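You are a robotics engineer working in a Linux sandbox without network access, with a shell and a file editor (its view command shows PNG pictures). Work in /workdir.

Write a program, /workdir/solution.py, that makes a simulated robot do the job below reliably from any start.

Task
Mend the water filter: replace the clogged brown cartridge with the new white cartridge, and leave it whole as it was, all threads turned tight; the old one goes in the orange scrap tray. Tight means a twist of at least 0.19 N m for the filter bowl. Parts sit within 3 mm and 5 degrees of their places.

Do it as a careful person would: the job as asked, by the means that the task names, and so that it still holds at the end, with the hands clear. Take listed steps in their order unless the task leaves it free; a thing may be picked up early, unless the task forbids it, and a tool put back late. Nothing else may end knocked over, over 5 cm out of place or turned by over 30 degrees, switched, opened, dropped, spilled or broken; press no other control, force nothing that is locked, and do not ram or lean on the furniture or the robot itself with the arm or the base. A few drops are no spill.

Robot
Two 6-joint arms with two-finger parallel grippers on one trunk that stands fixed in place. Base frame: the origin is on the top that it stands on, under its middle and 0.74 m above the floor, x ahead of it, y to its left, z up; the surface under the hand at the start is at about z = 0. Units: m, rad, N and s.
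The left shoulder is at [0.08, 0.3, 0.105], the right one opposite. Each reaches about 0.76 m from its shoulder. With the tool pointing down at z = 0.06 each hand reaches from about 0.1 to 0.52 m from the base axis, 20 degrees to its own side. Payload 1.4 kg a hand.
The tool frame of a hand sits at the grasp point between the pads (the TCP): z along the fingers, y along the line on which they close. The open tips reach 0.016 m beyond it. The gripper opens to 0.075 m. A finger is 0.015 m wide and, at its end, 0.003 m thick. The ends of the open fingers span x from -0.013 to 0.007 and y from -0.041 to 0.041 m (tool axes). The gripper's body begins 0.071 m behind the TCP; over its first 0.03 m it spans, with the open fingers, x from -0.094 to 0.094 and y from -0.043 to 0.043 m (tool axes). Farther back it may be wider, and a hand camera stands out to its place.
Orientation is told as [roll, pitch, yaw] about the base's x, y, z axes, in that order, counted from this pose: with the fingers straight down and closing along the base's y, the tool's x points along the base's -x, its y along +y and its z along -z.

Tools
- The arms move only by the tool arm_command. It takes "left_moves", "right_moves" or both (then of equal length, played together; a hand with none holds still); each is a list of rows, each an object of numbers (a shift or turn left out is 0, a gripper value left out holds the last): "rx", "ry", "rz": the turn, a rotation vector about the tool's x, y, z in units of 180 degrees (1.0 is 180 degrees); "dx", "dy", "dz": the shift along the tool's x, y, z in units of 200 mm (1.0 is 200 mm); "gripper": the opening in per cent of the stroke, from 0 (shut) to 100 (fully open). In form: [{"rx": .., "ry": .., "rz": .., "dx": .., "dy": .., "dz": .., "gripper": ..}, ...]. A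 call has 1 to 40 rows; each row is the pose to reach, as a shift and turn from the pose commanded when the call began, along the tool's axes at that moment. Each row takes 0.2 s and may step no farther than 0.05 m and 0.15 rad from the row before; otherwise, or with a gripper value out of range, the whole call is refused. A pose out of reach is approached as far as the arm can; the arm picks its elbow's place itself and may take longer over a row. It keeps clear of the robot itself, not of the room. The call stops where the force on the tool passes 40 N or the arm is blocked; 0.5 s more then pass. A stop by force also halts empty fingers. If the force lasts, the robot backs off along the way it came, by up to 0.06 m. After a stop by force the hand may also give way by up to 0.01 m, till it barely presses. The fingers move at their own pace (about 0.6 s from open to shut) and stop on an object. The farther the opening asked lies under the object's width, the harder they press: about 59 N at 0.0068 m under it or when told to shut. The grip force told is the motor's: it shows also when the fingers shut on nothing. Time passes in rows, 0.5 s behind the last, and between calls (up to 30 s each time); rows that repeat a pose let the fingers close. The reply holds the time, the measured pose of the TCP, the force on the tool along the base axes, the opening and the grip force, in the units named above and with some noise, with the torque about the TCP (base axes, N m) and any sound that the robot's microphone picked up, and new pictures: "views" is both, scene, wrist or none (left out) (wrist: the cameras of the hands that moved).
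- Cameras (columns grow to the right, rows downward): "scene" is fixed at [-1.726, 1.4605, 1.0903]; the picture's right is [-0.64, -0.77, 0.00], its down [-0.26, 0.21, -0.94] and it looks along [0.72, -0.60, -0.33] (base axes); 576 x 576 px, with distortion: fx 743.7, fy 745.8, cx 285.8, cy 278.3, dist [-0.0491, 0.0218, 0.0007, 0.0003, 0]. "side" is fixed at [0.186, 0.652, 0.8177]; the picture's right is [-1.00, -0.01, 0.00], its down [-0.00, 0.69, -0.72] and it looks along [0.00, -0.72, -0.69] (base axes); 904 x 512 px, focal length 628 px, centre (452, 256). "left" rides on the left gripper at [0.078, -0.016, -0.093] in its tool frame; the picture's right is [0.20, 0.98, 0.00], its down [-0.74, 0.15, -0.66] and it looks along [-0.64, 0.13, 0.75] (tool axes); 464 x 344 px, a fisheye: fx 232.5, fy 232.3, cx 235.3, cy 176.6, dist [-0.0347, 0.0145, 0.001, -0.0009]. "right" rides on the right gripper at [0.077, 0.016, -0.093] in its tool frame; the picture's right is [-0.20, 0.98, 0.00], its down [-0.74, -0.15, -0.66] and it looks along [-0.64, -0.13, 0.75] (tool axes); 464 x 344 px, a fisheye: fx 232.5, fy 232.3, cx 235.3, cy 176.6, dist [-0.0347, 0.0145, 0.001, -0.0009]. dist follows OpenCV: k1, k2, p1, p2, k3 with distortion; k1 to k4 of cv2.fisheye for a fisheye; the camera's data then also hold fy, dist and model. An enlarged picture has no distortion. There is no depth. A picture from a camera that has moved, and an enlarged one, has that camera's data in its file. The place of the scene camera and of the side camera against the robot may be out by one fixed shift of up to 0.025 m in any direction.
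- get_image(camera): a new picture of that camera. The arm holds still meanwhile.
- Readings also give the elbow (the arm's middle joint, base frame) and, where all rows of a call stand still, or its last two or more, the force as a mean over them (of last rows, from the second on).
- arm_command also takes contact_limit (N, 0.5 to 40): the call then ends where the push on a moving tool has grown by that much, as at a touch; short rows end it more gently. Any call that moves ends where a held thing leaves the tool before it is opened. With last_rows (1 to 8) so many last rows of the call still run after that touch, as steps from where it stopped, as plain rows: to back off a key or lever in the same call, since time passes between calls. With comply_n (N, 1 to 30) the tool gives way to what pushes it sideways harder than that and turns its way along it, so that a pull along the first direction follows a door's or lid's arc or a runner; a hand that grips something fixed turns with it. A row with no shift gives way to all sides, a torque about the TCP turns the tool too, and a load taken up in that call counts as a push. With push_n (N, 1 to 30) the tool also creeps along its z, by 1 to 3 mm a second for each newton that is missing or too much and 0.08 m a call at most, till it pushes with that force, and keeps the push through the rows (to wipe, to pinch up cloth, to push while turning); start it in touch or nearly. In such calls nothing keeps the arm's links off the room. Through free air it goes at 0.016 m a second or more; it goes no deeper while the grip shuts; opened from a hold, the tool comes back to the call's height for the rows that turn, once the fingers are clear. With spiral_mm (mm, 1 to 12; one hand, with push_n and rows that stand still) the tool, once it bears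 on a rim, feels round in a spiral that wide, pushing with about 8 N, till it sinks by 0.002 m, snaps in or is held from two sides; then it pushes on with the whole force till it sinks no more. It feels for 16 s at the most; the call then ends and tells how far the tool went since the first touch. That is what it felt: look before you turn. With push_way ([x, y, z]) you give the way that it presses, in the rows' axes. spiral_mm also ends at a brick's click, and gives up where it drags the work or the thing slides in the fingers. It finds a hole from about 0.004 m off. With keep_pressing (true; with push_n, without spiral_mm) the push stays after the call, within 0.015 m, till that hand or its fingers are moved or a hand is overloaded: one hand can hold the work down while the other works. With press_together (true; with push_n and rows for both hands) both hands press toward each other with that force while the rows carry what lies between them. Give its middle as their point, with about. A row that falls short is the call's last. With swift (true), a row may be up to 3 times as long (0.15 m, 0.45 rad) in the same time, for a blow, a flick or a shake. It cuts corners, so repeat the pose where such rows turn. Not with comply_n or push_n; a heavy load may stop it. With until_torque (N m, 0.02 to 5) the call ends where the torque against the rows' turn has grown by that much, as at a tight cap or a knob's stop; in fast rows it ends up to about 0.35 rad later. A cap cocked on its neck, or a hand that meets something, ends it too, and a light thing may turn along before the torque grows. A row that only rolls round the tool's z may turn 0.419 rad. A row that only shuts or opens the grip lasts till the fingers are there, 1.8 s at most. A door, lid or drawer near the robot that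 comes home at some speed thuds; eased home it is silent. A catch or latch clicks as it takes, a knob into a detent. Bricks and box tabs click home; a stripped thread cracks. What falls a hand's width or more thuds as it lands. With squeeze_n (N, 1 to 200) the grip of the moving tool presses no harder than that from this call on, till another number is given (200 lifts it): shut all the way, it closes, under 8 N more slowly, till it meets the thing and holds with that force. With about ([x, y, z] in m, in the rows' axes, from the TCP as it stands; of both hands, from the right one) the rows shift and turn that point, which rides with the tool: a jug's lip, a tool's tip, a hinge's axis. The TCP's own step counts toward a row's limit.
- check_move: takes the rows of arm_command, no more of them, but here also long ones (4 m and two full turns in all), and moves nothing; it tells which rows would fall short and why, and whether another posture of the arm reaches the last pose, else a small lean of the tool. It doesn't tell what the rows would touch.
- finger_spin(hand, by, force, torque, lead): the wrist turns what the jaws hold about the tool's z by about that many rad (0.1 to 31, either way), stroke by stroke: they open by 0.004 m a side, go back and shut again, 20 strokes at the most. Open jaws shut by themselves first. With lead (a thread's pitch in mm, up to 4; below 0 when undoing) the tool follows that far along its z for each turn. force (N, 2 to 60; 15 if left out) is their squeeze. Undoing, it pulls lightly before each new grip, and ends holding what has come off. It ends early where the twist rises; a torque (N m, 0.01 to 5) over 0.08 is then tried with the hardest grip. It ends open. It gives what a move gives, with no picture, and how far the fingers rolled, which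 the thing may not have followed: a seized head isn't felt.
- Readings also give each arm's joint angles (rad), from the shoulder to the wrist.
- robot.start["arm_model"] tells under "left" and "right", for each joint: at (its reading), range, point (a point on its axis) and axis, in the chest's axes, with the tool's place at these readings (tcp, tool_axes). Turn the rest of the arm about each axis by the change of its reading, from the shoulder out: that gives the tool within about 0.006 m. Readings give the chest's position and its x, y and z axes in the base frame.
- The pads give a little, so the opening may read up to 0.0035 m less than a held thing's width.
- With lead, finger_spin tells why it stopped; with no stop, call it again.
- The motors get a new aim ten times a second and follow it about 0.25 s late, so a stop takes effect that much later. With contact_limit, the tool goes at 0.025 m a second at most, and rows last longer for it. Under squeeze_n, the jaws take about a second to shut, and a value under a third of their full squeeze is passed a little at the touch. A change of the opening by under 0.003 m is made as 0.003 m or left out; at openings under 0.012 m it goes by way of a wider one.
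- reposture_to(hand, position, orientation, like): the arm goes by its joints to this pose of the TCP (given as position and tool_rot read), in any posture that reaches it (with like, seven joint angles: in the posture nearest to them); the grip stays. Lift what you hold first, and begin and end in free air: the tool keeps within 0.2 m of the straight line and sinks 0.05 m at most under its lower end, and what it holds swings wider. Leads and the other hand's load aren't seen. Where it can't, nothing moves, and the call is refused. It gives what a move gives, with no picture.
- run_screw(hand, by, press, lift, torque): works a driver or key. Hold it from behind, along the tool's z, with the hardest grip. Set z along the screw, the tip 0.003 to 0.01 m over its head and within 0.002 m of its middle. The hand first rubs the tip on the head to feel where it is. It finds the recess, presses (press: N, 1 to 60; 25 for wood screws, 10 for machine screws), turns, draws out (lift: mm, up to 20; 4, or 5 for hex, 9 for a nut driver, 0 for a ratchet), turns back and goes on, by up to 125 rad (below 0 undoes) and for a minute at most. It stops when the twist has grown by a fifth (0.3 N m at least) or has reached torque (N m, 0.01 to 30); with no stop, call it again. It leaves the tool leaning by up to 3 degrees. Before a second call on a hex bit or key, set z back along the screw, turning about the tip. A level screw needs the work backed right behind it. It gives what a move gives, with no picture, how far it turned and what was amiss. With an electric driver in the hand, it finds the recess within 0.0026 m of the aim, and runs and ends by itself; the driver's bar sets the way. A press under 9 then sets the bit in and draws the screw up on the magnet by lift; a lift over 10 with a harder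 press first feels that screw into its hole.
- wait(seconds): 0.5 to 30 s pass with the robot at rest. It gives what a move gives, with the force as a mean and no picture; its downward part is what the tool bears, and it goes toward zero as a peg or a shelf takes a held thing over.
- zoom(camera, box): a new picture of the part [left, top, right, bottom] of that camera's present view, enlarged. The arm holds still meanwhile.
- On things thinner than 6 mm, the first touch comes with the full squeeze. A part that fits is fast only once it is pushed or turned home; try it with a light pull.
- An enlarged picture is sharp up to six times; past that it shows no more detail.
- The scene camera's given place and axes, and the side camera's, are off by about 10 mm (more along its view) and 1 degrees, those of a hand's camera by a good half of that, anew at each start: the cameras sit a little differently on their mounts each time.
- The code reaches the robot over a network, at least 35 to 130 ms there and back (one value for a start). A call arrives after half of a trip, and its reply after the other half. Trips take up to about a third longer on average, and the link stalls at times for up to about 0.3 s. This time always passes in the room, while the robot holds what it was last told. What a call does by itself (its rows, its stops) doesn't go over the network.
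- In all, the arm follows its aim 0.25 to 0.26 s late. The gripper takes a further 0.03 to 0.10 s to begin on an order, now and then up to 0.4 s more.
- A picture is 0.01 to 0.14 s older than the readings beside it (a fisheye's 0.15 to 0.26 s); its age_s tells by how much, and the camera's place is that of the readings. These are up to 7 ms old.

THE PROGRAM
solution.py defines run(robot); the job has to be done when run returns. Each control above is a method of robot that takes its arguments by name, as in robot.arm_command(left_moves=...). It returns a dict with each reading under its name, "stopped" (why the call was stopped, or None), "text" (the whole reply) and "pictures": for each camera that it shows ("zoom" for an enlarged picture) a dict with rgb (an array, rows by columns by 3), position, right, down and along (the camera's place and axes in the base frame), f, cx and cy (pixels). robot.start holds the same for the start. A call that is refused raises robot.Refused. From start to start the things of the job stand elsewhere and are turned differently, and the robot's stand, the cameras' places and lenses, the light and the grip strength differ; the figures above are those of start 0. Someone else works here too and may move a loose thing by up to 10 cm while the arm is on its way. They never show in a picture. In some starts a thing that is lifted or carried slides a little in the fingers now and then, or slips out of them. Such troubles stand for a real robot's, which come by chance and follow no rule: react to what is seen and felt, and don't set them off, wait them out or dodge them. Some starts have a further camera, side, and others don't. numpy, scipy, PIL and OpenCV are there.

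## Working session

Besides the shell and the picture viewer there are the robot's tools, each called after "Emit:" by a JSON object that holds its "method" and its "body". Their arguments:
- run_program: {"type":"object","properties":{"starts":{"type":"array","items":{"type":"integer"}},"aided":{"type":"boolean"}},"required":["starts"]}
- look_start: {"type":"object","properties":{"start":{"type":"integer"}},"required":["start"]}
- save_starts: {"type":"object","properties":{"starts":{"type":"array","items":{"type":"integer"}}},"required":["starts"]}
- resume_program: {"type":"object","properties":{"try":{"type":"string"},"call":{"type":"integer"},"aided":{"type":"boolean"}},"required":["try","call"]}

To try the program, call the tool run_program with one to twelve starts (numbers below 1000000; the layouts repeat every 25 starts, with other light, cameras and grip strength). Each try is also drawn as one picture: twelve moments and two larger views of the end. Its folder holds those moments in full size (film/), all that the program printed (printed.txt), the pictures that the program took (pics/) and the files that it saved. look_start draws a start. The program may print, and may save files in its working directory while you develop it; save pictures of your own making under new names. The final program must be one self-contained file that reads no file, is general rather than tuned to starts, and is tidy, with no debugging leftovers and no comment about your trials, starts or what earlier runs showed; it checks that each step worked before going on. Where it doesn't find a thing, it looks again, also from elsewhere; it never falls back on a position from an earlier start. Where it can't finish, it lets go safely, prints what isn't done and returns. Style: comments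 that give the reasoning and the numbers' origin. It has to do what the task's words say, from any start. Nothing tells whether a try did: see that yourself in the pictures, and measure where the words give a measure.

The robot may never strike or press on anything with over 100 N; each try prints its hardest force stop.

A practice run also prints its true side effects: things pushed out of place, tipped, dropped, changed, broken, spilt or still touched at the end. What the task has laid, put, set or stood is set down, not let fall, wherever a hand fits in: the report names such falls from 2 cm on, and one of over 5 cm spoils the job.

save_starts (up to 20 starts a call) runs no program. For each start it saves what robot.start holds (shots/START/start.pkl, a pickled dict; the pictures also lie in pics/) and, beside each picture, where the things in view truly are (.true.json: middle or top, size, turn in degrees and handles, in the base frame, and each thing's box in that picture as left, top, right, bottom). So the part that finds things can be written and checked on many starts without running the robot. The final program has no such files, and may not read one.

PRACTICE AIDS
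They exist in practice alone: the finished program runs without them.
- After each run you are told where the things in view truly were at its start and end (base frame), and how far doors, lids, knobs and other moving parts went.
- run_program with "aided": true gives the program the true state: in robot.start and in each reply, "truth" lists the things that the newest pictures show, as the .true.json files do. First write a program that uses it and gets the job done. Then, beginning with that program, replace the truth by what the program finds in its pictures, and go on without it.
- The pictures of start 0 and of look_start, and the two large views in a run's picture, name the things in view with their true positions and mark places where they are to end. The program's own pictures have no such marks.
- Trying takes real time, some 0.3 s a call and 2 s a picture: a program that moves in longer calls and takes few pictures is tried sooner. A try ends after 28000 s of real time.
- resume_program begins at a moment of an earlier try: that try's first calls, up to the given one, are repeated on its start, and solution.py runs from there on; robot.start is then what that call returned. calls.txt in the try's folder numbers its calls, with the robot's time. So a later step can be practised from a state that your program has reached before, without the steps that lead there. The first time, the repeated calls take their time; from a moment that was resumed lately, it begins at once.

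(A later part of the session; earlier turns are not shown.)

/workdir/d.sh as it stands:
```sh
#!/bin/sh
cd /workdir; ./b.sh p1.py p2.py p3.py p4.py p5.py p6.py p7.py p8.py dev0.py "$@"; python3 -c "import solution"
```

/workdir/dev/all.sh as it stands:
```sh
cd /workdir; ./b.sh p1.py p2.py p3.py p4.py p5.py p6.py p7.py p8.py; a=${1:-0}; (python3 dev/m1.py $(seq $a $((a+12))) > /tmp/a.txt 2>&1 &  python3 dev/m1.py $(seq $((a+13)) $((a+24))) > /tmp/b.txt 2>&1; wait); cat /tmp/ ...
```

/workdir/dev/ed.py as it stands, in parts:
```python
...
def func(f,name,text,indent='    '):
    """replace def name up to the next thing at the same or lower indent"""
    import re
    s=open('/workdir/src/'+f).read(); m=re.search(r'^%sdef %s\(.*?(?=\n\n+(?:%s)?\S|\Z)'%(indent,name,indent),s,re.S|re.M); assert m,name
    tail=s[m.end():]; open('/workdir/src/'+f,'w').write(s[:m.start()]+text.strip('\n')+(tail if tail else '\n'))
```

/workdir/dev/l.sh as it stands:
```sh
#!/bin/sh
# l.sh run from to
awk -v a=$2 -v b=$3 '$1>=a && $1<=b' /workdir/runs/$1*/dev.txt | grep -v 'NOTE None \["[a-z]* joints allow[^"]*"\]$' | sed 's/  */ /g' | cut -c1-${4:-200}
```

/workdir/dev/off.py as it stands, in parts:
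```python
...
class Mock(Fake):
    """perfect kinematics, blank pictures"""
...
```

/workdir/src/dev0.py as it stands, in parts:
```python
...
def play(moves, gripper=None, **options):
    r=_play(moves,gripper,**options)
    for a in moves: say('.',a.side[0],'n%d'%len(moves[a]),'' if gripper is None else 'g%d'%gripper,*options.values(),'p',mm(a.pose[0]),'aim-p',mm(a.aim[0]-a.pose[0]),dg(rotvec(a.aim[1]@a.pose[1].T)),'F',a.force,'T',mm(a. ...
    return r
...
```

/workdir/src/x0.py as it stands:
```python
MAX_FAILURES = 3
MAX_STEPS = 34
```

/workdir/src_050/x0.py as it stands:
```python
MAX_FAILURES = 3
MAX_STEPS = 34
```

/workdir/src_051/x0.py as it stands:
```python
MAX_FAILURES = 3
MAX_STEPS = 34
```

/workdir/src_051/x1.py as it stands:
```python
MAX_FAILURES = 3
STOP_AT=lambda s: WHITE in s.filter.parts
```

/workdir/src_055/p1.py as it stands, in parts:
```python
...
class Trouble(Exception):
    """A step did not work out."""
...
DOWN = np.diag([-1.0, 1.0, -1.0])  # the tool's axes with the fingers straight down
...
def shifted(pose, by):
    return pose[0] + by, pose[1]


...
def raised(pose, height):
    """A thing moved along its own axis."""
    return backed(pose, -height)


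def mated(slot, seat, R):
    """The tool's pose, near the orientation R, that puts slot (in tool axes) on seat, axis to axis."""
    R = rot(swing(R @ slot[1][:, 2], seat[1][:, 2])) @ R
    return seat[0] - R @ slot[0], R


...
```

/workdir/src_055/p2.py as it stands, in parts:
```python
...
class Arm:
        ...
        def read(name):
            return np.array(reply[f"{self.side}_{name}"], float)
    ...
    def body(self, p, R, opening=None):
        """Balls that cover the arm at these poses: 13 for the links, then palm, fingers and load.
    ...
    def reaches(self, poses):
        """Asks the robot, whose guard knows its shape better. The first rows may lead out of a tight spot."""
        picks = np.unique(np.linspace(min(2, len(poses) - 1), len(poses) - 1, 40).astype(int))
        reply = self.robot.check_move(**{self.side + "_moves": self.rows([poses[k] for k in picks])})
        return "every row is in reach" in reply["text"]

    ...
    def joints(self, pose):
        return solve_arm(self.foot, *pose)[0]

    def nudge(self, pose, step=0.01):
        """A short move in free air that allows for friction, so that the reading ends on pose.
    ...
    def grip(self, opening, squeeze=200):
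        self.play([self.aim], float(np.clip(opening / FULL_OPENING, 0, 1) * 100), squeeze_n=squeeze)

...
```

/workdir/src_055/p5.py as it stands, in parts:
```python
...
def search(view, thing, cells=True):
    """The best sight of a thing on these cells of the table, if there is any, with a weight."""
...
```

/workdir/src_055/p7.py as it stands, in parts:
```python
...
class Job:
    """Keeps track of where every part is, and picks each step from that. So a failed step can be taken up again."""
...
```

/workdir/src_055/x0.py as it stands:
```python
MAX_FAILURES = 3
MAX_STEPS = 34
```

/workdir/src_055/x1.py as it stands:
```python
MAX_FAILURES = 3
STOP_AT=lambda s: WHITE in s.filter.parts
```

Emit:
{"method": "resume_program", "body": {"try": "056_start270", "call": 442, "aided": false}}

```text
start 270: the program ran to its end; ended at 572 s after 13 calls; force stops 0; side effects: wf screen0 is still touched; picture: runs/057_start270/film.png
truly, at the start (base frame, m): white cartridge middle [0.07, 0.098, 0.016], turned -46.0 degrees; mesh screen middle [0.165, 0.23, 0.076], turned -90.0 degrees; resin cartridge middle [0.165, 0.229, 0.093], turned -91.0 degrees; mesh screen middle [0.166, 0.229, 0.111], turned -91.0 degrees; carbon cartridge middle [0.166, 0.228, 0.128], turned -94.0 degrees; top strainer middle [0.166, 0.229, 0.146], turned -93.0 degrees; filter bowl middle [0.165, 0.23, 0.107], turned -87.0 degrees; clogged brown cartridge middle [0.165, 0.23, 0.058], turned -90.0 degrees; orange scrap tray top [0.224, -0.088, 0.004], turned -78.0 degrees; filter leaflet middle [0.409, 0.329, 0.133], turned -88.0 degrees; orange scrap tray middle [0.224, -0.088, 0.014], turned -78.0 degrees
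truly, at the end (base frame, m): 
'stopped': None, 't': 569.9, "left joints allow a turn about the tool's z of": [0.0, -0.349], 'pictures': {}}
0.003 t: 570.7
left_position: [0.0668, 0.0926, 0.046]
left_tool_rot: [-0.005, -0.115, -2.433]
left_ft_force: [-1.3, -1.0, 21.2]
left_torque: [-0.15, -0.13, 0.0]
left_finger_gap: 0.053
left_gripper_force: 55.3
left_joint angles: [1.621, -0.159, 0.0, 2.274, 0.951, 1.484, -0.81]
left_elbow: [0.0608, 0.322, 0.3659]
left hand out of reach, approached as far as the arm can: row 1 (row 1: the arm would meet the robot's body; short by 0.003 m and 0.0 rad)
right_position: [0.3195, -0.4508, 0.3348]
right_tool_rot: [-0.012, -0.92, -0.522]
right_ft_force: [-0.1, 0.6, -1.5]
right_torque: [0.01, -0.05, -0.02]
right_finger_gap: 0.0665
right_gripper_force: 0.0
right_joint angles: [-0.52, -0.309, 0.0, 1.438, 1.093, 1.585, 0.002]
right_elbow: [0.0079, -0.2701, 0.3571]
left joints allow a turn about the tool's z of: [0.0, -0.349]
chest position: [-0.0, -0.0001, 0.105]
chest axes: [[1.0, 0.0, 0.0001], [0.0, 1.0, 0.0001], [-0.0001, -0.0001, 1.0]] {'stopped': None, 't': 570.7, 'left hand out of reach, approached as far as the arm can': "row 1 (row 1: the arm would meet the robot's body; short by 0.003 m and 0.0 rad)", "left joints allow a turn about the tool's z of": [0.0, -0.349], 'pictures': {}}
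0.005 t: 571.6
left_position: [0.0669, 0.0926, 0.046]
left_tool_rot: [-0.005, -0.115, -2.433]
left_ft_force: [-0.9, 0.6, 20.9]
left_torque: [-0.11, -0.11, 0.02]
left_finger_gap: 0.053
left_gripper_force: 54.8
left_joint angles: [1.621, -0.159, 0.0, 2.274, 0.951, 1.484, -0.81]
left_elbow: [0.0608, 0.322, 0.3659]
left hand out of reach, approached as far as the arm can: row 1 (row 1: the arm would meet the robot's body; short by 0.005 m and 0.0 rad)
right_position: [0.3195, -0.4508, 0.3348]
right_tool_rot: [-0.012, -0.92, -0.522]
right_ft_force: [-0.1, 1.2, 0.2]
right_torque: [-0.01, -0.04, -0.02]
right_finger_gap: 0.0665
right_gripper_force: 0.1
right_joint angles: [-0.52, -0.309, 0.0, 1.438, 1.093, 1.585, 0.002]
right_elbow: [0.0079, -0.2701, 0.3571]
left joints allow a turn about the tool's z of: [0.0, -0.349]
chest position: [-0.0, -0.0001, 0.105]
chest axes: [[1.0, 0.0, 0.0001], [0.0, 1.0, 0.0001], [-0.0001, -0.0001, 1.0]] {'stopped': None, 't': 571.6, 'left hand out of reach, approached as far as the arm can': "row 1 (row 1: the arm would meet the robot's body; short by 0.005 m and 0.0 rad)", "left joints allow a turn about the tool's z of": [0.0, -0.349], 'pictures': {}}
```

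```bash
cd /workdir && grep -v "^right_\|^chest\|elbow\|gripper_force\|finger_gap\|torque" runs/057_start270/printed.txt | cut -c1-330 | head -70
```

```text
t: 566.4
left_position: [0.0667, 0.0925, 0.0464]
left_tool_rot: [-0.007, -0.115, -2.435]
left_ft_force: [-1.5, 0.5, 16.1]
left_joint angles: [1.621, -0.157, 0.0, 2.272, 0.953, 1.482, -0.81]
left joints allow a turn about the tool's z of: [0.0, -0.524]
(array([-1.6207, -0.159 ,  2.2701,  0.9565, -0.0884,  0.8114]), np.float64(0.5735302630370305))
0.0 every row is in reach
0.0005 every row is in reach
0.0015 every row is in reach
0.003 every row is in reach
0.005 left hand would fall short: row 1 (row 1: the arm would meet the robot's body; short by 0.003 m and 0.0 rad; no clear posture reaches the last pose from here; it does with the tool turned by [-0.192, -0.175, 0.035] rad about the base axes)
0.008 left hand would fall short: row 1 (row 1: the arm would meet the robot's body; short by 0.007 m and 0.0 rad; no clear posture reaches the last pose from here; it does with the tool turned by [-0.192, -0.175, 0.035] rad about the base axes)
0.012 left hand would fall short: row 1 (row 1: the arm would meet the robot's body; short by 0.01 m and 0.0 rad; no clear posture reaches the last pose from here; it does with the tool turned by [-0.262, 0.017, 0.017] rad about the base axes)
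0.02 left hand would fall short: row 1 (row 1: the arm would meet the robot's body; short by 0.018 m and 0.0 rad; no clear posture reaches the last pose from here; it does with the tool turned by [-0.262, 0.017, 0.017] rad about the base axes)
0.0015 t: 568.2
left_position: [0.0672, 0.0926, 0.0461]
left_tool_rot: [-0.007, -0.115, -2.431]
left_ft_force: [-1.8, -0.1, 20.6]
left_joint angles: [1.62, -0.157, 0.0, 2.274, 0.951, 1.484, -0.81]
left joints allow a turn about the tool's z of: [0.0, -0.349]
0.0015 t: 569.1
left_position: [0.0671, 0.0926, 0.0461]
left_tool_rot: [-0.007, -0.115, -2.431]
left_ft_force: [-2.0, 0.4, 20.3]
left_joint angles: [1.62, -0.157, 0.0, 2.274, 0.951, 1.484, -0.81]
left joints allow a turn about the tool's z of: [0.0, -0.349]
0.0015 t: 569.9
left_position: [0.0668, 0.0926, 0.046]
left_tool_rot: [-0.005, -0.115, -2.433]
left_ft_force: [-0.9, 0.4, 21.8]
left_joint angles: [1.621, -0.159, 0.0, 2.274, 0.951, 1.484, -0.81]
left joints allow a turn about the tool's z of: [0.0, -0.349]
0.003 t: 570.7
left_position: [0.0668, 0.0926, 0.046]
left_tool_rot: [-0.005, -0.115, -2.433]
left_ft_force: [-1.3, -1.0, 21.2]
left_joint angles: [1.621, -0.159, 0.0, 2.274, 0.951, 1.484, -0.81]
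left hand out of reach, approached as far as the arm can: row 1 (row 1: the arm would meet the robot's body; short by 0.003 m and 0.0 rad)
left joints allow a turn about the tool's z of: [0.0, -0.349]
0.005 t: 571.6
left_position: [0.0669, 0.0926, 0.046]
left_tool_rot: [-0.005, -0.115, -2.433]
left_ft_force: [-0.9, 0.6, 20.9]
left_joint angles: [1.621, -0.159, 0.0, 2.274, 0.951, 1.484, -0.81]
left hand out of reach, approached as far as the arm can: row 1 (row 1: the arm would meet the robot's body; short by 0.005 m and 0.0 rad)
left joints allow a turn about the tool's z of: [0.0, -0.349]
```

```bash
cd /workdir && cat dev/off.py | head -60; ./b.sh p1.py p2.py p3.py p4.py p5.py p6.py p7.py p8.py; cat > dev/q28.py <<'EOF'
exec(open('/workdir/dev/off.py').read()); exec(compile(open('/workdir/solution.py').read(),'solution.py','exec'))
np.set_printoptions(precision=4, suppress=True, linewidth=200)
j=Job(Mock(20)); a=j.arms[0]; print(a.foot)
R=Rotation.from_euler('xyz',[-0.007,-0.115,-2.433]).as_matrix()@DOWN; p=np.array([0.0667,0.089,0.0415])
c,r,room=a.body(p,R,0.053)
for k,d in j.room.items():
    v=d(c)-r; print(k,v.min(),v.argmin(),c[v.argmin()])
EOF
python3 dev/q28.py; grep -rl "would meet the robot's body" runs/*/dev.txt | head -30
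```

```text
import sys,json,glob,pickle,time
def use(*fs):
    for f in fs: exec(compile(open(f'/workdir/src/{f}.py').read(),f,'exec'),globals())
def truth(s):
    T={}
    for f in glob.glob(f'/workdir/shots/{s%25}/pics/*.true.json'):
        for t in json.load(open(f))['things']:
            if 'centre' in t: T[t['name']]=(np.array(t['centre'][:2]+[0.]),np.radians(t['yaw']))
    return dict(filter=T['filter bowl'],white=T['white cartridge'],tray=T['orange scrap tray'],leaflet=T['filter leaflet'])
class Fake:
    def __init__(s,n): s.start=pickle.load(open(f'/workdir/shots/{n}/start.pkl','rb'))
from PIL import Image
def up(rgb,k): return np.ascontiguousarray(cv2.resize(rgb,None,fx=k,fy=k,interpolation=cv2.INTER_CUBIC if k>1 else cv2.INTER_AREA))
def sheet(ims,cols,f='/workdir/pics/m.png'):
    h=max(i.shape[0] for i in ims); w=max(i.shape[1] for i in ims); W=np.zeros((h*((len(ims)+cols-1)//cols),w*cols,3),np.uint8)
    for n,i in enumerate(ims): W[n//cols*h:n//cols*h+i.shape[0],n%cols*w:n%cols*w+i.shape[1]]=i
    Image.fromarray(W).save(f)
import numpy as np
np.set_printoptions(precision=4,suppress=True,linewidth=200)
class Mock(Fake):
    """perfect kinematics, blank pictures"""
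    class Refused(Exception): pass
    def __init__(s,n):
        super().__init__(n); s.t=0; s.calls=0; s.fr=1; s.Q={}; s.R={}
        s.P={k:(np.array(s.start[k+'_position'],float),Rotation.from_euler('xyz',s.start[k+'_tool_rot']).as_matrix()@DOWN) for k in('left','right')}; s.G={k:.075 for k in s.P}
    def reply(s):
        r=dict(stopped=None,text='',t=s.t,pictures={})
        for k,(p,R) in {**s.P,**s.R}.items(): r.update({k+'_position':p,k+'_tool_rot':Rotation.from_matrix(R@DOWN).as_euler('xyz'),k+'_ft_force':[0,0,0],k+'_torque':[0,0,0],k+'_finger_gap':s.G[k]})
        return r
    def arm_command(s,**kw):
        s.calls+=1; n=0
        for k in s.P:
            rows=kw.get(k+'_moves')
            if not rows: continue
            assert len(rows)<=40; a=last=s.P[k]; n=len(rows)
            for r in rows:
                P=compose(a,(np.array([r.get(x,0) for x in('dx','dy','dz')])*.2,rot(np.array([r.get(x,0) for x in('rx','ry','rz')])*np.pi)))
                assert norm(P[0]-last[0])<=.05 and norm(rotvec(P[1]@last[1].T))<=.15,('step',norm(P[0]-last[0]),norm(rotvec(P[1]@last[1].T))); last=P
                if 'gripper' in r: s.G[k]=r['gripper']*.00075
                if s.fr:
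                    foot=np.array(s.start['arm_model'][k]['point'][0])*[1,1,0]; qa=solve_arm(foot,*P)[0]; f=s.fr*np.array([.2,.24,.2,.75,.68,.75])*DEG
                    s.Q[k]=np.clip(s.Q.get(k,qa),qa-f,qa+f); s.R[k]=tool_at(foot,s.Q[k])
            s.P[k]=last
        s.t+=.2*n+.7
        return s.reply()
    def check_move(s,**kw): return dict(text='every row is in reach')
    def get_image(s,camera): return dict(pictures={camera:s.start['pictures'][camera]},text='')
    def wait(s,seconds): return s.reply()
def mkarms(s):
    m=Mock(s); room=fixtures(); arms=[Arm(m,h,room) for h in ('left','right')]; arms[0].other,arms[1].other=arms[::-1]; return m,room,arms
def dots(im,uv,k=1,col=(255,255,0),r=12):
    for u in uv: cv2.circle(im,tuple(np.round(((u+0.5)*k-0.5)*16).astype(int)),r,col,-1,cv2.LINE_AA,4)
    return im
def overlay(v,shape,pose,im=None,k=1,col=(255,255,0),step=.003):
    im=up(v.rgb,k) if im is None else im
    return dots(im,v.outline(shape,pose,np.zeros(3),step)[0],k,col)
def maskim(v):
    g=np.stack(np.meshgrid(np.linspace(-1.1,1.1,400),np.linspace(-.8,.8,300)),-1).reshape(-1,2); t=norm(g,axis=1)[:,None]
    X=v.eye+np.c_[g/t*np.sin(t),np.cos(t)]@v.axes.T; sh=v.shows(X); im=v.rgb.copy(); uv=np.rint(v.project(X[~sh])).astype(int)
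    ok=(uv>=0).all(1)&(uv<[464,344]).all(1); uv=uv[ok][::3]; im[uv[:,1],uv[:,0]]=(0,255,255); return im
[ 0.06  0.3  -0.  ]
table 0.02425336820820633 26 [0.0851 0.0673 0.0313]
mast foot 0.016114897508933513 32 [0.045  0.0191 0.1148]
mast 0.012696169649686548 15 [0.0368 0.0204 0.1386]
runs/026_start3/dev.txt
runs/030_start28/dev.txt
runs/031_start28/dev.txt
runs/032_start67/dev.txt
runs/032_start78/dev.txt
runs/041_start184/dev.txt
```

```bash
cd /workdir && cat > dev/q29.py <<'EOF'
import glob,re
for f in sorted(glob.glob('runs/04[1-9]*/dev.txt')+glob.glob('runs/05[0-5]*/dev.txt')):
    L=open(f).read().split('\n')
    for i,l in enumerate(L):
        if '> press' in l:
            rows=[]
            for m in L[i+1:]:
                g=re.search(r'\. [lr] n1 (g0 200)? *p \[(\S+) (\S+) (\S+)\] aim-p \[(\S+) (\S+) (\S+)\].* F \[\s*(\S+)\s+(\S+)\s+(\S+)\s*\]',m)
                if not g:
                    if 'NOTE' in m: continue
                    break
                rows.append((float(g[4]),float(g[7]),float(g[10].strip(']'))))
            if len(rows)>2: print(f[5:17],len(rows)-2,'sink %.1f'%(rows[0][0]-rows[-2][0]),'depth %.1f'%(rows[0][0]+rows[0][1]-rows[-2][0]-rows[-2][1]),'F',' '.join('%d'%r[2] for r in rows))
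EOF
python3 dev/q29.py | sort -k2,2n | awk '{print}' | (head -8; echo ...; tail -22)
```

```text
041_start184 6 sink 4.7 depth 8.9 F 9 16 19 22 24 26 33 14
047_start225 6 sink 5.5 depth 9.0 F 16 17 25 25 25 28 33 2
050_start240 6 sink 5.0 depth 9.0 F 10 14 17 19 23 26 32 19
050_start246 6 sink 5.2 depth 9.0 F 8 12 17 20 21 27 30 20
052_start255 6 sink 4.0 depth 9.0 F 9 13 17 22 22 27 31 17
052_start259 6 sink 4.7 depth 9.0 F 5 10 15 20 21 25 30 13
054_start265 6 sink 4.4 depth 9.0 F 9 14 17 23 24 28 34 16
041_start182 7 sink 5.8 depth 10.5 F 11 13 18 20 25 26 28 30 22
...
```

```bash
cd /workdir && python3 dev/q29.py | sort -k2,2n > /tmp/q29.txt; wc -l /tmp/q29.txt; awk '{print $2}' /tmp/q29.txt | uniq -c; tail -22 /tmp/q29.txt
```

```text
74 /tmp/q29.txt
      7 6
      5 7
     15 8
      8 9
      4 10
      4 11
      6 12
      4 13
      8 14
      4 15
      2 16
      3 17
      2 18
      1 22
      1 24
054_start277 13 sink 9.2 depth 19.5 F 6 7 9 11 12 15 17 21 24 25 27 27 28 30 10
041_start178 14 sink 8.4 depth 20.9 F 4 7 10 15 14 17 20 22 23 25 26 28 28 29 32 16
041_start191 14 sink 10.2 depth 21.0 F 9 10 8 10 15 16 18 20 23 24 26 28 27 28 30 17
042_start206 14 sink 9.5 depth 20.9 F 9 8 10 15 16 19 21 22 24 25 27 28 28 28 31 12
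050_start237 14 sink 12.0 depth 21.0 F 4 7 8 8 10 13 17 20 22 23 25 26 27 27 33 18
052_start249 14 sink 8.9 depth 21.0 F 7 7 9 12 13 16 16 20 24 26 27 27 29 28 32 13
052_start256 14 sink 9.2 depth 21.0 F 6 9 11 14 17 19 23 23 25 25 27 27 28 28 32 14
055_start273 14 sink 12.3 depth 21.0 F 8 10 10 10 14 15 19 21 23 24 26 27 28 29 33 14
055_start279 14 sink 10.5 depth 21.0 F 3 6 10 10 15 17 20 22 24 24 27 27 27 29 32 16
042_start210 15 sink 11.5 depth 22.5 F 5 8 9 9 14 16 19 20 23 25 25 25 27 28 29 31 13
047_start231 15 sink 10.4 depth 22.5 F 7 7 8 12 16 16 19 21 23 24 25 26 26 28 28 32 13
052_start260 15 sink 11.1 depth 22.5 F 4 6 7 10 14 17 18 20 22 24 26 26 27 28 29 31 12
055_start274 15 sink 9.5 depth 22.5 F 6 6 7 8 9 14 16 21 23 24 23 27 29 29 28 30 13
041_start198 16 sink 13.5 depth 24.0 F 6 10 5 10 10 14 17 19 22 24 25 27 27 27 27 28 32 14
050_start243 16 sink 10.4 depth 24.0 F 5 7 9 12 15 16 19 19 20 24 25 26 28 27 27 29 31 16
042_start208 17 sink 12.0 depth 25.5 F 5 6 7 9 9 11 14 15 19 21 23 24 25 27 27 26 26 30 9
042_start218 17 sink 11.6 depth 25.4 F 4 8 8 11 12 15 15 18 21 21 23 25 27 28 28 27 29 33 14
055_start268 17 sink 12.7 depth 25.5 F 5 7 10 11 11 16 15 17 18 21 23 25 26 26 26 28 28 31 17
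052_start258 18 sink 12.2 depth 27.0 F 4 5 9 10 12 15 16 18 19 21 24 24 25 27 28 29 29 29 33 14
054_start263 18 sink 12.4 depth 27.0 F 5 8 10 11 14 16 15 18 21 23 24 25 26 27 29 29 29 29 32 16
041_start188 22 sink 10.6 depth 33.0 F 0 6 5 8 13 15 17 17 19 22 21 24 25 26 28 28 26 29 29 29 28 29 30 0
055_start270 24 sink 2.4 depth 36.0 F 12 17 22 22 23 23 23 24 24 24 25 24 24 24 23 23 23 24 23 24 23 23 23 25 23 24
```

```bash
cd /workdir && python3 - <<'EOF'
exec(open('dev/ed.py').read())
func('p8.py','press','''
    def press(self, arm, seen, level, R):
        """Presses the mesh on. It hides its cartridge from here, so the check is that the two come up together.

        A push fit takes up to 25 N. The reading may be 5 N out, and a step adds up to 5 N.
        """
        arm.nudge(mated(arm.held.pose, raised(seen, level - 0.0015), R), 0.002)
        arm.grip(0, 200)
        axis = seen[1][:, 2]
        for _ in range(25):
            # Near the mast the robot's guard drops so short a step without a word, so it is asked about a longer one.
            if not arm.reaches([shifted(arm.aim, -0.004 * axis)]):
                arm.failed.append(arm.joints(arm.pose))
                break
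            if arm.play([shifted(arm.aim, -0.0015 * axis)]) or arm.force @ axis > 30:
                break
        else:
            if arm.force @ axis < 12:  # no more than friction gives in free air
                raise Trouble("the mesh meets nothing to press on")
        arm.play([arm.pose])
''')
EOF
awk 'length>120' src/p?.py; ./d.sh x1.py
```

```text
(no output)
```

Emit:
{"method": "resume_program", "body": {"try": "055_start270", "call": 426, "aided": true}}

```text
start 270: the program ran to its end; ended at 614 s after 76 calls; force stops 0; side effects: none; picture: runs/058_start270/film.png
truly, at the start (base frame, m): white cartridge middle [0.07, 0.098, 0.016], turned -46.0 degrees; mesh screen middle [0.165, 0.23, 0.076], turned -90.0 degrees; resin cartridge middle [0.165, 0.229, 0.093], turned -91.0 degrees; mesh screen middle [0.166, 0.229, 0.111], turned -91.0 degrees; carbon cartridge middle [0.166, 0.228, 0.128], turned -94.0 degrees; top strainer middle [0.166, 0.229, 0.146], turned -93.0 degrees; filter bowl middle [0.165, 0.23, 0.107], turned -87.0 degrees; clogged brown cartridge middle [0.165, 0.23, 0.058], turned -90.0 degrees; orange scrap tray top [0.224, -0.088, 0.004], turned -78.0 degrees; filter leaflet middle [0.409, 0.329, 0.133], turned -88.0 degrees; orange scrap tray middle [0.224, -0.088, 0.014], turned -78.0 degrees
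truly, at the end (base frame, m):
```

```bash
cd /workdir && sh dev/l.sh 058_start270 438 475 190 | grep -v "fit " | head -50; grep LOOK runs/058_start270/dev.txt | sed 's/  */ /g' | cut -c1-200 | tail -4
```

```text
 438 561.7 . l n2 p [67.1 93.6 58.0] aim-p [-0.7 -0.6 1.5] [-0.1 -0.2 0.1] F [-0.3 3. -0.6] T [-40.0 10.0 -60.0] gap 53.4
 440 562.9 . l n2 p [67.9 92.0 60.8] aim-p [-0.7 0.3 0.6] [-0.3 -0.2 -1.1] F [-1.1 0.2 -1.5] T [-10.0 0.0 30.0] gap 53.4
 442 564.2 . l n2 p [67.4 91.2 59.8] aim-p [0.3 -2.2 0.7] [-0.6 -0.6 -0.7] F [-0.3 3.4 -1.4] T [40.0 40.0 30.0] gap 53.4
 443 564.2 > press left 0.0250 
 444 566.8 . l n9 p [66.8 91.2 47.3] aim-p [-0.3 -1.9 -1.7] [-0.5 -0.3 0.2] F [0.3 1.1 8.1] T [100.0 40.0 -40.0] gap 53.4
 445 568.2 . l n1 g0 200 p [66.8 91.2 47.2] aim-p [-0.3 -1.9 -1.6] [-0.5 -0.3 0.1] F [ 0.2 -1.9 7.6] T [50.0 0.0 -40.0] gap 53.0
 447 569.1 . l n1 p [67.0 91.5 46.4] aim-p [-0.5 -2.2 -2.3] [-0.3 -0.2 -0.0] F [-0.7 -1.6 15.7] T [30.0 -40.0 -50.0] gap 53.0
 449 570.1 . l n1 p [67.2 91.5 46.2] aim-p [-0.7 -2.2 -3.6] [-0.2 -0.1 -0.1] F [ 0.4 0.7 17. ] T [-80.0 -70.0 -20.0] gap 53.0
 451 571.0 . l n1 p [67.7 92.0 45.2] aim-p [-1.1 -2.7 -4.1] [-0.4 0.1 -0.2] F [-2.2 0.2 22.2] T [-140.0 -20.0 -30.0] gap 53.0
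 453 572.0 . l n1 p [67.6 92.8 44.0] aim-p [-1.0 -3.5 -4.4] [-0.4 0.1 -0.2] F [-1.4 -0.3 23.7] T [-180.0 -20.0 -50.0] gap 53.0
 455 573.0 . l n1 p [67.9 92.9 43.7] aim-p [-1.3 -3.6 -5.6] [-0.6 0.1 -0.3] F [-4.6 2. 24.8] T [-230.0 -90.0 -80.0] gap 53.0
 457 573.9 . l n1 p [67.8 93.2 43.3] aim-p [-1.2 -3.9 -6.7] [-0.5 0.1 -0.2] F [-2.1 1.1 24.9] T [-220.0 -50.0 -40.0] gap 53.0
 459 574.9 . l n1 p [67.8 93.1 43.3] aim-p [-1.2 -3.8 -8.2] [-0.5 0.1 -0.2] F [-1.9 1.5 24.1] T [-210.0 -120.0 -50.0] gap 53.0
 461 575.8 . l n1 p [67.9 93.1 43.3] aim-p [-1.3 -3.8 -9.7] [-0.6 0.1 -0.3] F [-1.6 0.6 24.1] T [-170.0 -80.0 -70.0] gap 53.0
 463 576.8 . l n1 p [68.1 94.2 42.1] aim-p [-1.5 -4.9 -10.0] [-0.8 0.2 -0.3] F [-5.5 2.4 26.2] T [-270.0 -130.0 -20.0] gap 53.0
 465 577.8 . l n1 p [68.0 94.6 41.6] aim-p [-1.4 -5.3 -11.0] [-0.8 0.2 -0.3] F [-2.3 -1.3 32.6] T [80.0 60.0 0.0] gap 53.0
 466 578.6 . l n1 p [68.0 91.7 45.9] aim-p [0.0 2.9 -4.3] [1.0 -0.1 -0.1] F [-3.6 0.3 6.4] T [-80.0 -160.0 -60.0] gap 53.0
 466 578.6 > withdraw left
 467 579.4 . l n1 p [69.2 91.7 48.1] aim-p [-1.2 0.0 -2.2] [-0.1 0.0 -0.3] F [ 0. 0.6 -2.6] T [20.0 20.0 30.0] gap 53.0
 468 580.5 . l n1 g100 200 p [69.1 91.6 48.5] aim-p [-1.1 0.1 -2.6] [0.0 0.0 -0.3] F [-0.8 -1.7 -0.6] T [0.0 40.0 -30.0] gap 75.0
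 469 582.3 . l n6 p [74.2 97.5 90.0] aim-p [-3.0 -1.3 -1.7] [-0.4 0.2 -0.9] F [-0.2 0.3 -3.2] T [-10.0 -20.0 40.0] gap 75.0
 470 582.3 > recover
 470 582.3 STEP ['bas', 'whi+low', 'bow', 'res+upp+car+str'] [None, None]
 470 582.3 > take white cartridge whi+low left h0.033/t10 -2.2901
 471 583.4 . l n1 g100 200 p [74.3 97.8 90.2] aim-p [-3.1 -1.6 -1.9] [-0.4 0.3 -0.9] F [-1.5 -0.7 -1.8] T [-30.0 -30.0 30.0] gap 75.0
 473 584.8 . l n3 p [82.0 104.8 87.2] aim-p [-3.7 -1.9 -3.1] [-0.7 0.6 0.2] F [-0.6 -2.8 1.4] T [30.0 -30.0 -40.0] gap 75.0
 474 584.8 > close_in left white cartridge 0.0416
 475 586.1 . l n2 p [79.0 101.4 84.4] aim-p [-3.5 -3.4 0.3] [-0.9 0.4 0.2] F [-1.5 -3.6 1.6] T [40.0 -50.0 20.0] gap 75.0
```

```bash
cd /workdir && sh dev/all.sh 0 | cut -c1-200; ./d.sh x0.py
```

```text
0 OK 513 243 16 
1 OK 416 213 9 hand-wall -197 r set_ | hand-leaflet -28 r set_
2 OK 420 214 9 hand-wall -11 r survey* | hand-leaflet -5 r set_
3 OK 516 289 15 hand-mast fo 13 l
4 OK 487 276 6 
5 OK 517 289 36 
6 OK 435 212 8 
7 OK 526 293 12 
8 OK 484 275 7 
9 OK 486 277 13 
10 OK 497 279 18 
11 OK 513 289 10 
12 OK 520 289 11 hand-mast fo 0 r set_
13 OK 472 226 12 
14 OK 513 244 16 hand-mast fo -42 r set_
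15 OK 513 289 14 
16 OK 499 287 9 
17 OK 542 295 24 
18 OK 495 228 53 
19 OK 521 289 32 
20 OK 490 277 14 
21 OK 511 289 9 
22 OK 490 277 15 
23 OK 500 278 9 
24 OK 483 276 7 
```

Emit:
{"method": "run_program", "body": {"starts": [281,282,283,284,285,286,287,288,289,290,291,292], "aided": true}}

```text
start 281: the program ran to its end; ended at 867 s after 636 calls; force stops 0; side effects: none; picture: runs/059_start281/film.png
truly, at the start (base frame, m): white cartridge middle [0.07, -0.084, 0.016], turned 20.0 degrees; mesh screen middle [0.165, 0.03, 0.076], turned -90.0 degrees; resin cartridge middle [0.165, 0.03, 0.093], turned -90.0 degrees; mesh screen middle [0.165, 0.03, 0.111], turned -90.0 degrees; carbon cartridge middle [0.165, 0.03, 0.128], turned -90.0 degrees; top strainer middle [0.165, 0.03, 0.146], turned -90.0 degrees; filter bowl middle [0.165, 0.03, 0.107], turned -90.0 degrees; clogged brown cartridge middle [0.165, 0.03, 0.058], turned -90.0 degrees; orange scrap tray top [0.249, -0.182, 0.004], turned 90.0 degrees; orange scrap tray middle [0.249, -0.182, 0.014], turned 90.0 degrees; filter leaflet middle [0.503, -0.001, 0.133], turned -94.0 degrees
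truly, at the end (base frame, m): 
Trying again: the left arm was stopped on its way: stopped in row 16 (left hand): the held thing left the tool; the commanded pose is now the measured one.
The filter is whole and tight. The brown cartridge is in the tray.

start 282: the program ran to its end; ended at 1170 s after 902 calls; force stops 0; side effects: none; picture: runs/059_start282/film.png
truly, at the start (base frame, m): white cartridge middle [0.03, -0.14, 0.016], turned -74.0 degrees; mesh screen middle [0.165, -0.07, 0.076], turned -90.0 degrees; resin cartridge middle [0.165, -0.07, 0.093], turned -90.0 degrees; mesh screen middle [0.165, -0.07, 0.111], turned -90.0 degrees; carbon cartridge middle [0.165, -0.07, 0.128], turned -90.0 degrees; top strainer middle [0.165, -0.07, 0.146], turned -90.0 degrees; filter bowl middle [0.165, -0.07, 0.107], turned -90.0 degrees; clogged brown cartridge middle [0.165, -0.07, 0.058], turned -90.0 degrees; orange scrap tray top [0.222, -0.35, 0.004], turned -62.0 degrees; orange scrap tray middle [0.222, -0.35, 0.014], turned -62.0 degrees; filter leaflet middle [0.432, -0.135, 0.133], turned -89.0 degrees
truly, at the end (base frame, m): 
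Trying again: the left arm was stopped on its way: stopped in row 6 (left hand): the held thing left the tool; the commanded pose is now the measured one.
Planning anew: the white cartridge stands 0.036 m from where it was seen.
Planning anew: the scrap tray stands 0.027 m from where it was seen.
Planning anew: the white cartridge stands 0.028 m from where it was seen.
Planning anew: the carbon cartridge isn't in sight.
Trying again: the carbon cartridge is nowhere to be seen.
Trying again: the carbon cartridge is nowhere to be seen.
Trying again: neither hand gets at the carbon cartridge.
Not done, since neither hand gets at the carbon cartridge: the filter lacks the carbon cartridge, strainer, bowl.

start 283: the program ran to its end; ended at 910 s after 782 calls; force stops 0; side effects: none; picture: runs/059_start283/film.png
truly, at the start (base frame, m): white cartridge middle [0.151, -0.113, 0.016], turned -131.0 degrees; mesh screen middle [0.165, 0.13, 0.076], turned -90.0 degrees; resin cartridge middle [0.165, 0.13, 0.093], turned -90.0 degrees; mesh screen middle [0.165, 0.13, 0.111], turned -90.0 degrees; carbon cartridge middle [0.165, 0.13, 0.128], turned -90.0 degrees; top strainer middle [0.165, 0.13, 0.146], turned -90.0 degrees; filter bowl middle [0.165, 0.13, 0.107], turned -90.0 degrees; clogged brown cartridge middle [0.165, 0.13, 0.058], turned -90.0 degrees; orange scrap tray top [0.282, -0.196, 0.004], turned -75.0 degrees; filter leaflet middle [0.463, 0.232, 0.133], turned -85.0 degrees; orange scrap tray middle [0.282, -0.196, 0.014], turned -75.0 degrees
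truly, at the end (base frame, m): 
The filter is whole and tight. The brown cartridge is in the tray.

start 284: the program ran to its end; ended at 992 s after 856 calls; force stops 0; side effects: none; picture: runs/059_start284/film.png
truly, at the start (base frame, m): white cartridge middle [0.044, 0.143, 0.016], turned 126.0 degrees; mesh screen middle [0.165, 0.23, 0.076], turned -90.0 degrees; resin cartridge middle [0.165, 0.229, 0.093], turned -91.0 degrees; mesh screen middle [0.166, 0.229, 0.111], turned -91.0 degrees; carbon cartridge middle [0.166, 0.228, 0.128], turned -94.0 degrees; top strainer middle [0.166, 0.229, 0.146], turned -93.0 degrees; filter bowl middle [0.165, 0.23, 0.107], turned -87.0 degrees; clogged brown cartridge middle [0.165, 0.23, 0.058], turned -90.0 degrees; filter leaflet middle [0.415, 0.351, 0.133], turned -89.0 degrees; orange scrap tray middle [0.174, -0.022, 0.014], turned 20.0 degrees
truly, at the end (base frame, m): 
The filter is whole and tight. The brown cartridge is in the tray.

start 285: the program ran to its end; ended at 915 s after 735 calls; force stops 0; side effects: none; picture: runs/059_start285/film.png
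truly, at the start (base frame, m): white cartridge middle [0.133, -0.06, 0.016], turned 57.0 degrees; mesh screen middle [0.165, 0.13, 0.076], turned -90.0 degrees; resin cartridge middle [0.165, 0.13, 0.093], turned -90.0 degrees; mesh screen middle [0.165, 0.13, 0.111], turned -90.0 degrees; carbon cartridge middle [0.165, 0.13, 0.128], turned -90.0 degrees; top strainer middle [0.165, 0.13, 0.146], turned -90.0 degrees; filter bowl middle [0.165, 0.13, 0.107], turned -90.0 degrees; clogged brown cartridge middle [0.165, 0.13, 0.058], turned -90.0 degrees; orange scrap tray top [0.203, -0.193, 0.004], turned -99.0 degrees; orange scrap tray middle [0.203, -0.193, 0.014], turned -99.0 degrees; filter leaflet middle [0.419, 0.067, 0.133], turned -85.0 degrees
truly, at the end (base frame, m): white cartridge middle [0.165, 0.129, 0.058], turned 79.0 degrees; mesh screen middle [0.165, 0.13, 0.076], turned -90.0 degrees; resin cartridge middle [0.164, 0.129, 0.093], turned -90.0 degrees; mesh screen middle [0.164, 0.129, 0.111], turned -90.0 degrees; carbon cartridge middle [0.164, 0.129, 0.128], turned -87.0 degrees; top strainer middle [0.164, 0.129, 0.146], turned -87.0 degrees; filter bowl middle [0.165, 0.13, 0.107], turned 14.0 degrees; clogged brown cartridge middle [0.201, -0.193, 0.02], turned 39.0 degrees; orange scrap tray top [0.203, -0.193, 0.004], turned -99.0 degrees; orange scrap tray middle [0.203, -0.193, 0.014], turned -99.0 degrees
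The filter is whole and tight. The brown cartridge is in the tray.

start 286: the program ran to its end; ended at 818 s after 667 calls; force stops 0; side effects: none; picture: runs/059_start286/film.png
truly, at the start (base frame, m): white cartridge middle [0.014, 0.116, 0.016], turned -162.0 degrees; mesh screen middle [0.165, 0.13, 0.076], turned -90.0 degrees; resin cartridge middle [0.165, 0.13, 0.093], turned -90.0 degrees; mesh screen middle [0.165, 0.13, 0.111], turned -90.0 degrees; carbon cartridge middle [0.165, 0.13, 0.128], turned -90.0 degrees; top strainer middle [0.165, 0.13, 0.146], turned -90.0 degrees; filter bowl middle [0.165, 0.13, 0.107], turned -90.0 degrees; clogged brown cartridge middle [0.165, 0.13, 0.058], turned -90.0 degrees; orange scrap tray top [0.191, -0.094, 0.004], turned -58.0 degrees; filter leaflet middle [0.469, 0.071, 0.133], turned -79.0 degrees; orange scrap tray middle [0.191, -0.094, 0.014], turned -58.0 degrees
truly, at the end (base frame, m): white cartridge middle [0.165, 0.13, 0.058], turned -125.0 degrees; mesh screen middle [0.165, 0.13, 0.076], turned -65.0 degrees; resin cartridge middle [0.164, 0.13, 0.093], turned -78.0 degrees; mesh screen middle [0.164, 0.13, 0.111], turned -78.0 degrees; carbon cartridge middle [0.164, 0.13, 0.128], turned -76.0 degrees; top strainer middle [0.164, 0.13, 0.146], turned -76.0 degrees; filter bowl middle [0.165, 0.13, 0.107], turned 64.0 degrees; clogged brown cartridge middle [0.193, -0.095, 0.02], turned 92.0 degrees; orange scrap tray top [0.191, -0.094, 0.004], turned -58.0 degrees
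The filter is whole and tight. The brown cartridge is in the tray.

start 287: the program ran to its end; ended at 914 s after 652 calls; force stops 0; side effects: none; picture: runs/059_start287/film.png
truly, at the start (base frame, m): white cartridge middle [0.097, -0.019, 0.016], turned 41.0 degrees; mesh screen middle [0.165, 0.13, 0.076], turned -90.0 degrees; resin cartridge middle [0.165, 0.13, 0.093], turned -90.0 degrees; mesh screen middle [0.165, 0.13, 0.111], turned -90.0 degrees; carbon cartridge middle [0.165, 0.13, 0.128], turned -90.0 degrees; top strainer middle [0.165, 0.13, 0.146], turned -90.0 degrees; filter bowl middle [0.165, 0.13, 0.107], turned -90.0 degrees; clogged brown cartridge middle [0.165, 0.13, 0.058], turned -90.0 degrees; orange scrap tray top [0.289, -0.13, 0.004], turned -75.0 degrees; filter leaflet middle [0.511, 0.112, 0.133], turned -90.0 degrees; orange scrap tray middle [0.289, -0.13, 0.014], turned -75.0 degrees
truly, at the end (base frame, m): 
The filter is whole and tight. The brown cartridge is in the tray.

start 288: the program ran to its end; ended at 1084 s after 888 calls; force stops 0; side effects: none; picture: runs/059_start288/film.png
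truly, at the start (base frame, m): white cartridge middle [0.016, -0.158, 0.016], turned 136.0 degrees; mesh screen middle [0.165, 0.03, 0.076], turned -90.0 degrees; resin cartridge middle [0.165, 0.03, 0.093], turned -90.0 degrees; mesh screen middle [0.165, 0.03, 0.111], turned -90.0 degrees; carbon cartridge middle [0.165, 0.03, 0.128], turned -90.0 degrees; top strainer middle [0.165, 0.03, 0.146], turned -90.0 degrees; filter bowl middle [0.165, 0.03, 0.107], turned -90.0 degrees; clogged brown cartridge middle [0.165, 0.03, 0.058], turned -90.0 degrees; orange scrap tray top [0.197, -0.236, 0.004], turned -114.0 degrees; orange scrap tray middle [0.197, -0.236, 0.014], turned -114.0 degrees; filter leaflet middle [0.449, -0.014, 0.133], turned -96.0 degrees
truly, at the end (base frame, m): 
The filter is whole and tight. The brown cartridge is in the tray.

start 289: the program ran to its end; ended at 1281 s after 1152 calls; force stops 0; side effects: none; picture: runs/059_start289/film.png
truly, at the start (base frame, m): white cartridge middle [0.233, -0.359, 0.016], turned 84.0 degrees; mesh screen middle [0.165, -0.17, 0.076], turned -90.0 degrees; resin cartridge middle [0.165, -0.17, 0.093], turned -90.0 degrees; mesh screen middle [0.165, -0.17, 0.111], turned -90.0 degrees; carbon cartridge middle [0.165, -0.17, 0.128], turned -90.0 degrees; top strainer middle [0.165, -0.17, 0.146], turned -90.0 degrees; filter bowl middle [0.165, -0.17, 0.107], turned -90.0 degrees; clogged brown cartridge middle [0.165, -0.17, 0.058], turned -90.0 degrees; orange scrap tray top [0.083, -0.521, 0.004], turned -91.0 degrees; filter leaflet middle [0.42, -0.194, 0.133], turned -78.0 degrees; orange scrap tray middle [0.083, -0.521, 0.014], turned -91.0 degrees
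truly, at the end (base frame, m): white cartridge middle [0.165, -0.169, 0.058], turned 168.0 degrees; mesh screen middle [0.165, -0.17, 0.076], turned -66.0 degrees; resin cartridge middle [0.165, -0.17, 0.093], turned -91.0 degrees; mesh screen middle [0.165, -0.17, 0.111], turned -91.0 degrees; carbon cartridge middle [0.165, -0.17, 0.128], turned -91.0 degrees; top strainer middle [0.165, -0.17, 0.146], turned -91.0 degrees; filter bowl middle [0.165, -0.17, 0.107], turned -126.0 degrees; clogged brown cartridge middle [0.076, -0.526, 0.02], turned -168.0 degrees; orange scrap tray top [0.083, -0.521, 0.004], turned -91.0 degrees; filter leaflet middle [0.42, -0.194, 0.133], turned -78.0 degrees; orange scrap tray middle [0.083, -0.521, 0.014], turned -91.0 degrees
Trying again: the brown cartridge can't be made out in the hand.
Planning anew: the brown cartridge stands 0.022 m from where it was seen.
The filter is whole and tight. The brown cartridge is in the tray.

start 290: the program ran to its end; ended at 885 s after 724 calls; force stops 0; side effects: none; picture: runs/059_start290/film.png
truly, at the start (base frame, m): white cartridge middle [0.022, 0.156, 0.016], turned 152.0 degrees; mesh screen middle [0.165, 0.13, 0.076], turned -90.0 degrees; resin cartridge middle [0.165, 0.13, 0.093], turned -90.0 degrees; mesh screen middle [0.165, 0.13, 0.111], turned -90.0 degrees; carbon cartridge middle [0.165, 0.13, 0.128], turned -90.0 degrees; top strainer middle [0.165, 0.13, 0.146], turned -90.0 degrees; filter bowl middle [0.165, 0.13, 0.107], turned -90.0 degrees; clogged brown cartridge middle [0.165, 0.13, 0.058], turned -90.0 degrees; orange scrap tray top [0.173, -0.121, 0.004], turned 160.0 degrees; filter leaflet middle [0.417, 0.25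, 0.133], turned -97.0 degrees; orange scrap tray middle [0.173, -0.121, 0.014], turned 160.0 degrees
truly, at the end (base frame, m): white cartridge middle [0.166, 0.13, 0.058], turned -116.0 degrees; mesh screen middle [0.165, 0.13, 0.076], turned -29.0 degrees; resin cartridge middle [0.166, 0.13, 0.093], turned -91.0 degrees; mesh screen middle [0.166, 0.13, 0.111], turned -91.0 degrees; carbon cartridge middle [0.166, 0.13, 0.128], turned -91.0 degrees; top strainer middle [0.166, 0.13, 0.146], turned -91.0 degrees; filter bowl middle [0.165, 0.13, 0.107], turned -37.0 degrees; clogged brown cartridge middle [0.178, -0.12, 0.02], turned 84.0 degrees; orange scrap tray top [0.173, -0.121, 0.004], turned 160.0 degrees; filter leaflet middle [0.417, 0.25, 0.133], turned -97.0 degrees
Planning anew: the white cartridge stands 0.019 m from where it was seen.
The filter is whole and tight. The brown cartridge is in the tray.

start 291: the program ran to its end; ended at 1112 s after 927 calls; force stops 0; side effects: none; picture: runs/059_start291/film.png
truly, at the start (base frame, m): white cartridge middle [0.06, -0.147, 0.016], turned -34.0 degrees; mesh screen middle [0.165, -0.07, 0.076], turned -90.0 degrees; resin cartridge middle [0.165, -0.07, 0.093], turned -90.0 degrees; mesh screen middle [0.165, -0.07, 0.111], turned -90.0 degrees; carbon cartridge middle [0.165, -0.07, 0.128], turned -90.0 degrees; top strainer middle [0.165, -0.07, 0.146], turned -90.0 degrees; filter bowl middle [0.165, -0.07, 0.107], turned -90.0 degrees; clogged brown cartridge middle [0.165, -0.07, 0.058], turned -90.0 degrees; orange scrap tray top [0.204, -0.241, 0.004], turned -71.0 degrees; orange scrap tray middle [0.204, -0.241, 0.014], turned -71.0 degrees; filter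 leaflet middle [0.452, -0.164, 0.133], turned -102.0 degrees
truly, at the end (base frame, m): white cartridge middle [0.166, -0.07, 0.058], turned 8.0 degrees; mesh screen middle [0.166, -0.071, 0.076], turned -89.0 degrees; resin cartridge middle [0.167, -0.07, 0.093], turned -86.0 degrees; mesh screen middle [0.167, -0.07, 0.111], turned -86.0 degrees; carbon cartridge middle [0.166, -0.07, 0.128], turned -86.0 degrees; top strainer middle [0.166, -0.07, 0.146], turned -86.0 degrees; filter bowl middle [0.165, -0.07, 0.107], turned -41.0 degrees; clogged brown cartridge middle [0.203, -0.245, 0.02], turned -7.0 degrees; orange scrap tray top [0.204, -0.241, 0.004], turned -71.0 degrees; orange scrap tray middle [0.204, -0.241, 0.014], turned -71.0 degrees; filter leaflet middle [0.452, -0.164, 0.133], turned -102.0 degrees
The filter is whole and tight. The brown cartridge is in the tray.

start 292: the program ran to its end; ended at 1331 s after 1059 calls; force stops 2, the hardest at 52 N; side effects: none; picture: runs/059_start292/film.png
truly, at the start (base frame, m): white cartridge middle [0.018, -0.152, 0.016], turned 46.0 degrees; mesh screen middle [0.165, -0.07, 0.076], turned -90.0 degrees; resin cartridge middle [0.165, -0.07, 0.093], turned -90.0 degrees; mesh screen middle [0.165, -0.07, 0.111], turned -90.0 degrees; carbon cartridge middle [0.165, -0.07, 0.128], turned -90.0 degrees; top strainer middle [0.165, -0.07, 0.146], turned -90.0 degrees; filter bowl middle [0.165, -0.07, 0.107], turned -90.0 degrees; clogged brown cartridge middle [0.165, -0.07, 0.058], turned -90.0 degrees; orange scrap tray top [0.287, -0.374, 0.004], turned -82.0 degrees; orange scrap tray middle [0.287, -0.374, 0.014], turned -82.0 degrees; filter leaflet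 middle [0.4, -0.07, 0.133], turned -86.0 degrees
truly, at the end (base frame, m): white cartridge middle [0.245, 0.47, 0.016], turned 143.0 degrees; mesh screen middle [0.29, -0.374, 0.013], turned 35.0 degrees; resin cartridge middle [0.132, 0.614, 0.026], turned 165.0 degrees; mesh screen middle [0.132, 0.597, 0.027], turned 166.0 degrees; carbon cartridge middle [0.133, 0.577, 0.027], turned -173.0 degrees; top strainer middle [0.135, 0.559, 0.027], turned -172.0 degrees; filter bowl middle [0.289, 0.275, 0.073], turned 25.0 degrees; clogged brown cartridge middle [0.29, -0.374, 0.03], turned 35.0 degrees; orange scrap tray top [0.287, -0.374, 0.004], turned -82.0 degrees; orange scrap tray middle [0.287, -0.374, 0.014], turned -82.0 degrees
Planning anew: the white cartridge stands 0.051 m from where it was seen.
Trying again: the left hand was stopped: out of reach.
Trying again: the lower mesh can't be made out in the hand.
Planning anew: the lower mesh stands 0.012 m from where it was seen.
Trying again: the left hand was stopped: stopped in row 2 (left hand): the force on the tool passed its limit at 41 N (the readings are from after the stop); the commanded pose is now the measured one.
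Trying again: the lower mesh didn't come up.
Planning anew: the lower mesh isn't in sight.
Planning anew: the lower mesh isn't in sight.
Planning anew: the lower mesh isn't in sight.
Planning anew: the lower mesh isn't in sight.
Planning anew: the lower mesh was lost from sight.
Planning anew: the lower mesh was lost from sight.
Planning anew: the lower mesh isn't in sight.
Trying again: the place meant for the lower mesh isn't bare table.
Planning anew: the lower mesh was lost from sight.
Planning anew: the lower mesh was lost from sight.
Trying again: the lower mesh didn't come up.
Trying again: the left hand was stopped: stopped in row 4 (left hand): the force on the tool passed its limit at 52 N (the readings are from after the stop); the commanded pose is now the measured one.
Planning anew: the lower mesh isn't in sight.
Planning anew: the lower mesh isn't in sight.
Planning anew: the lower mesh isn't in sight.
Planning anew: the lower mesh isn't in sight.
Planning anew: the lower mesh isn't in sight.
Not done, since the job takes too many steps: the filter lacks the white cartridge, lower mesh, resin cartridge, upper mesh, carbon cartridge, strainer, bowl.
```

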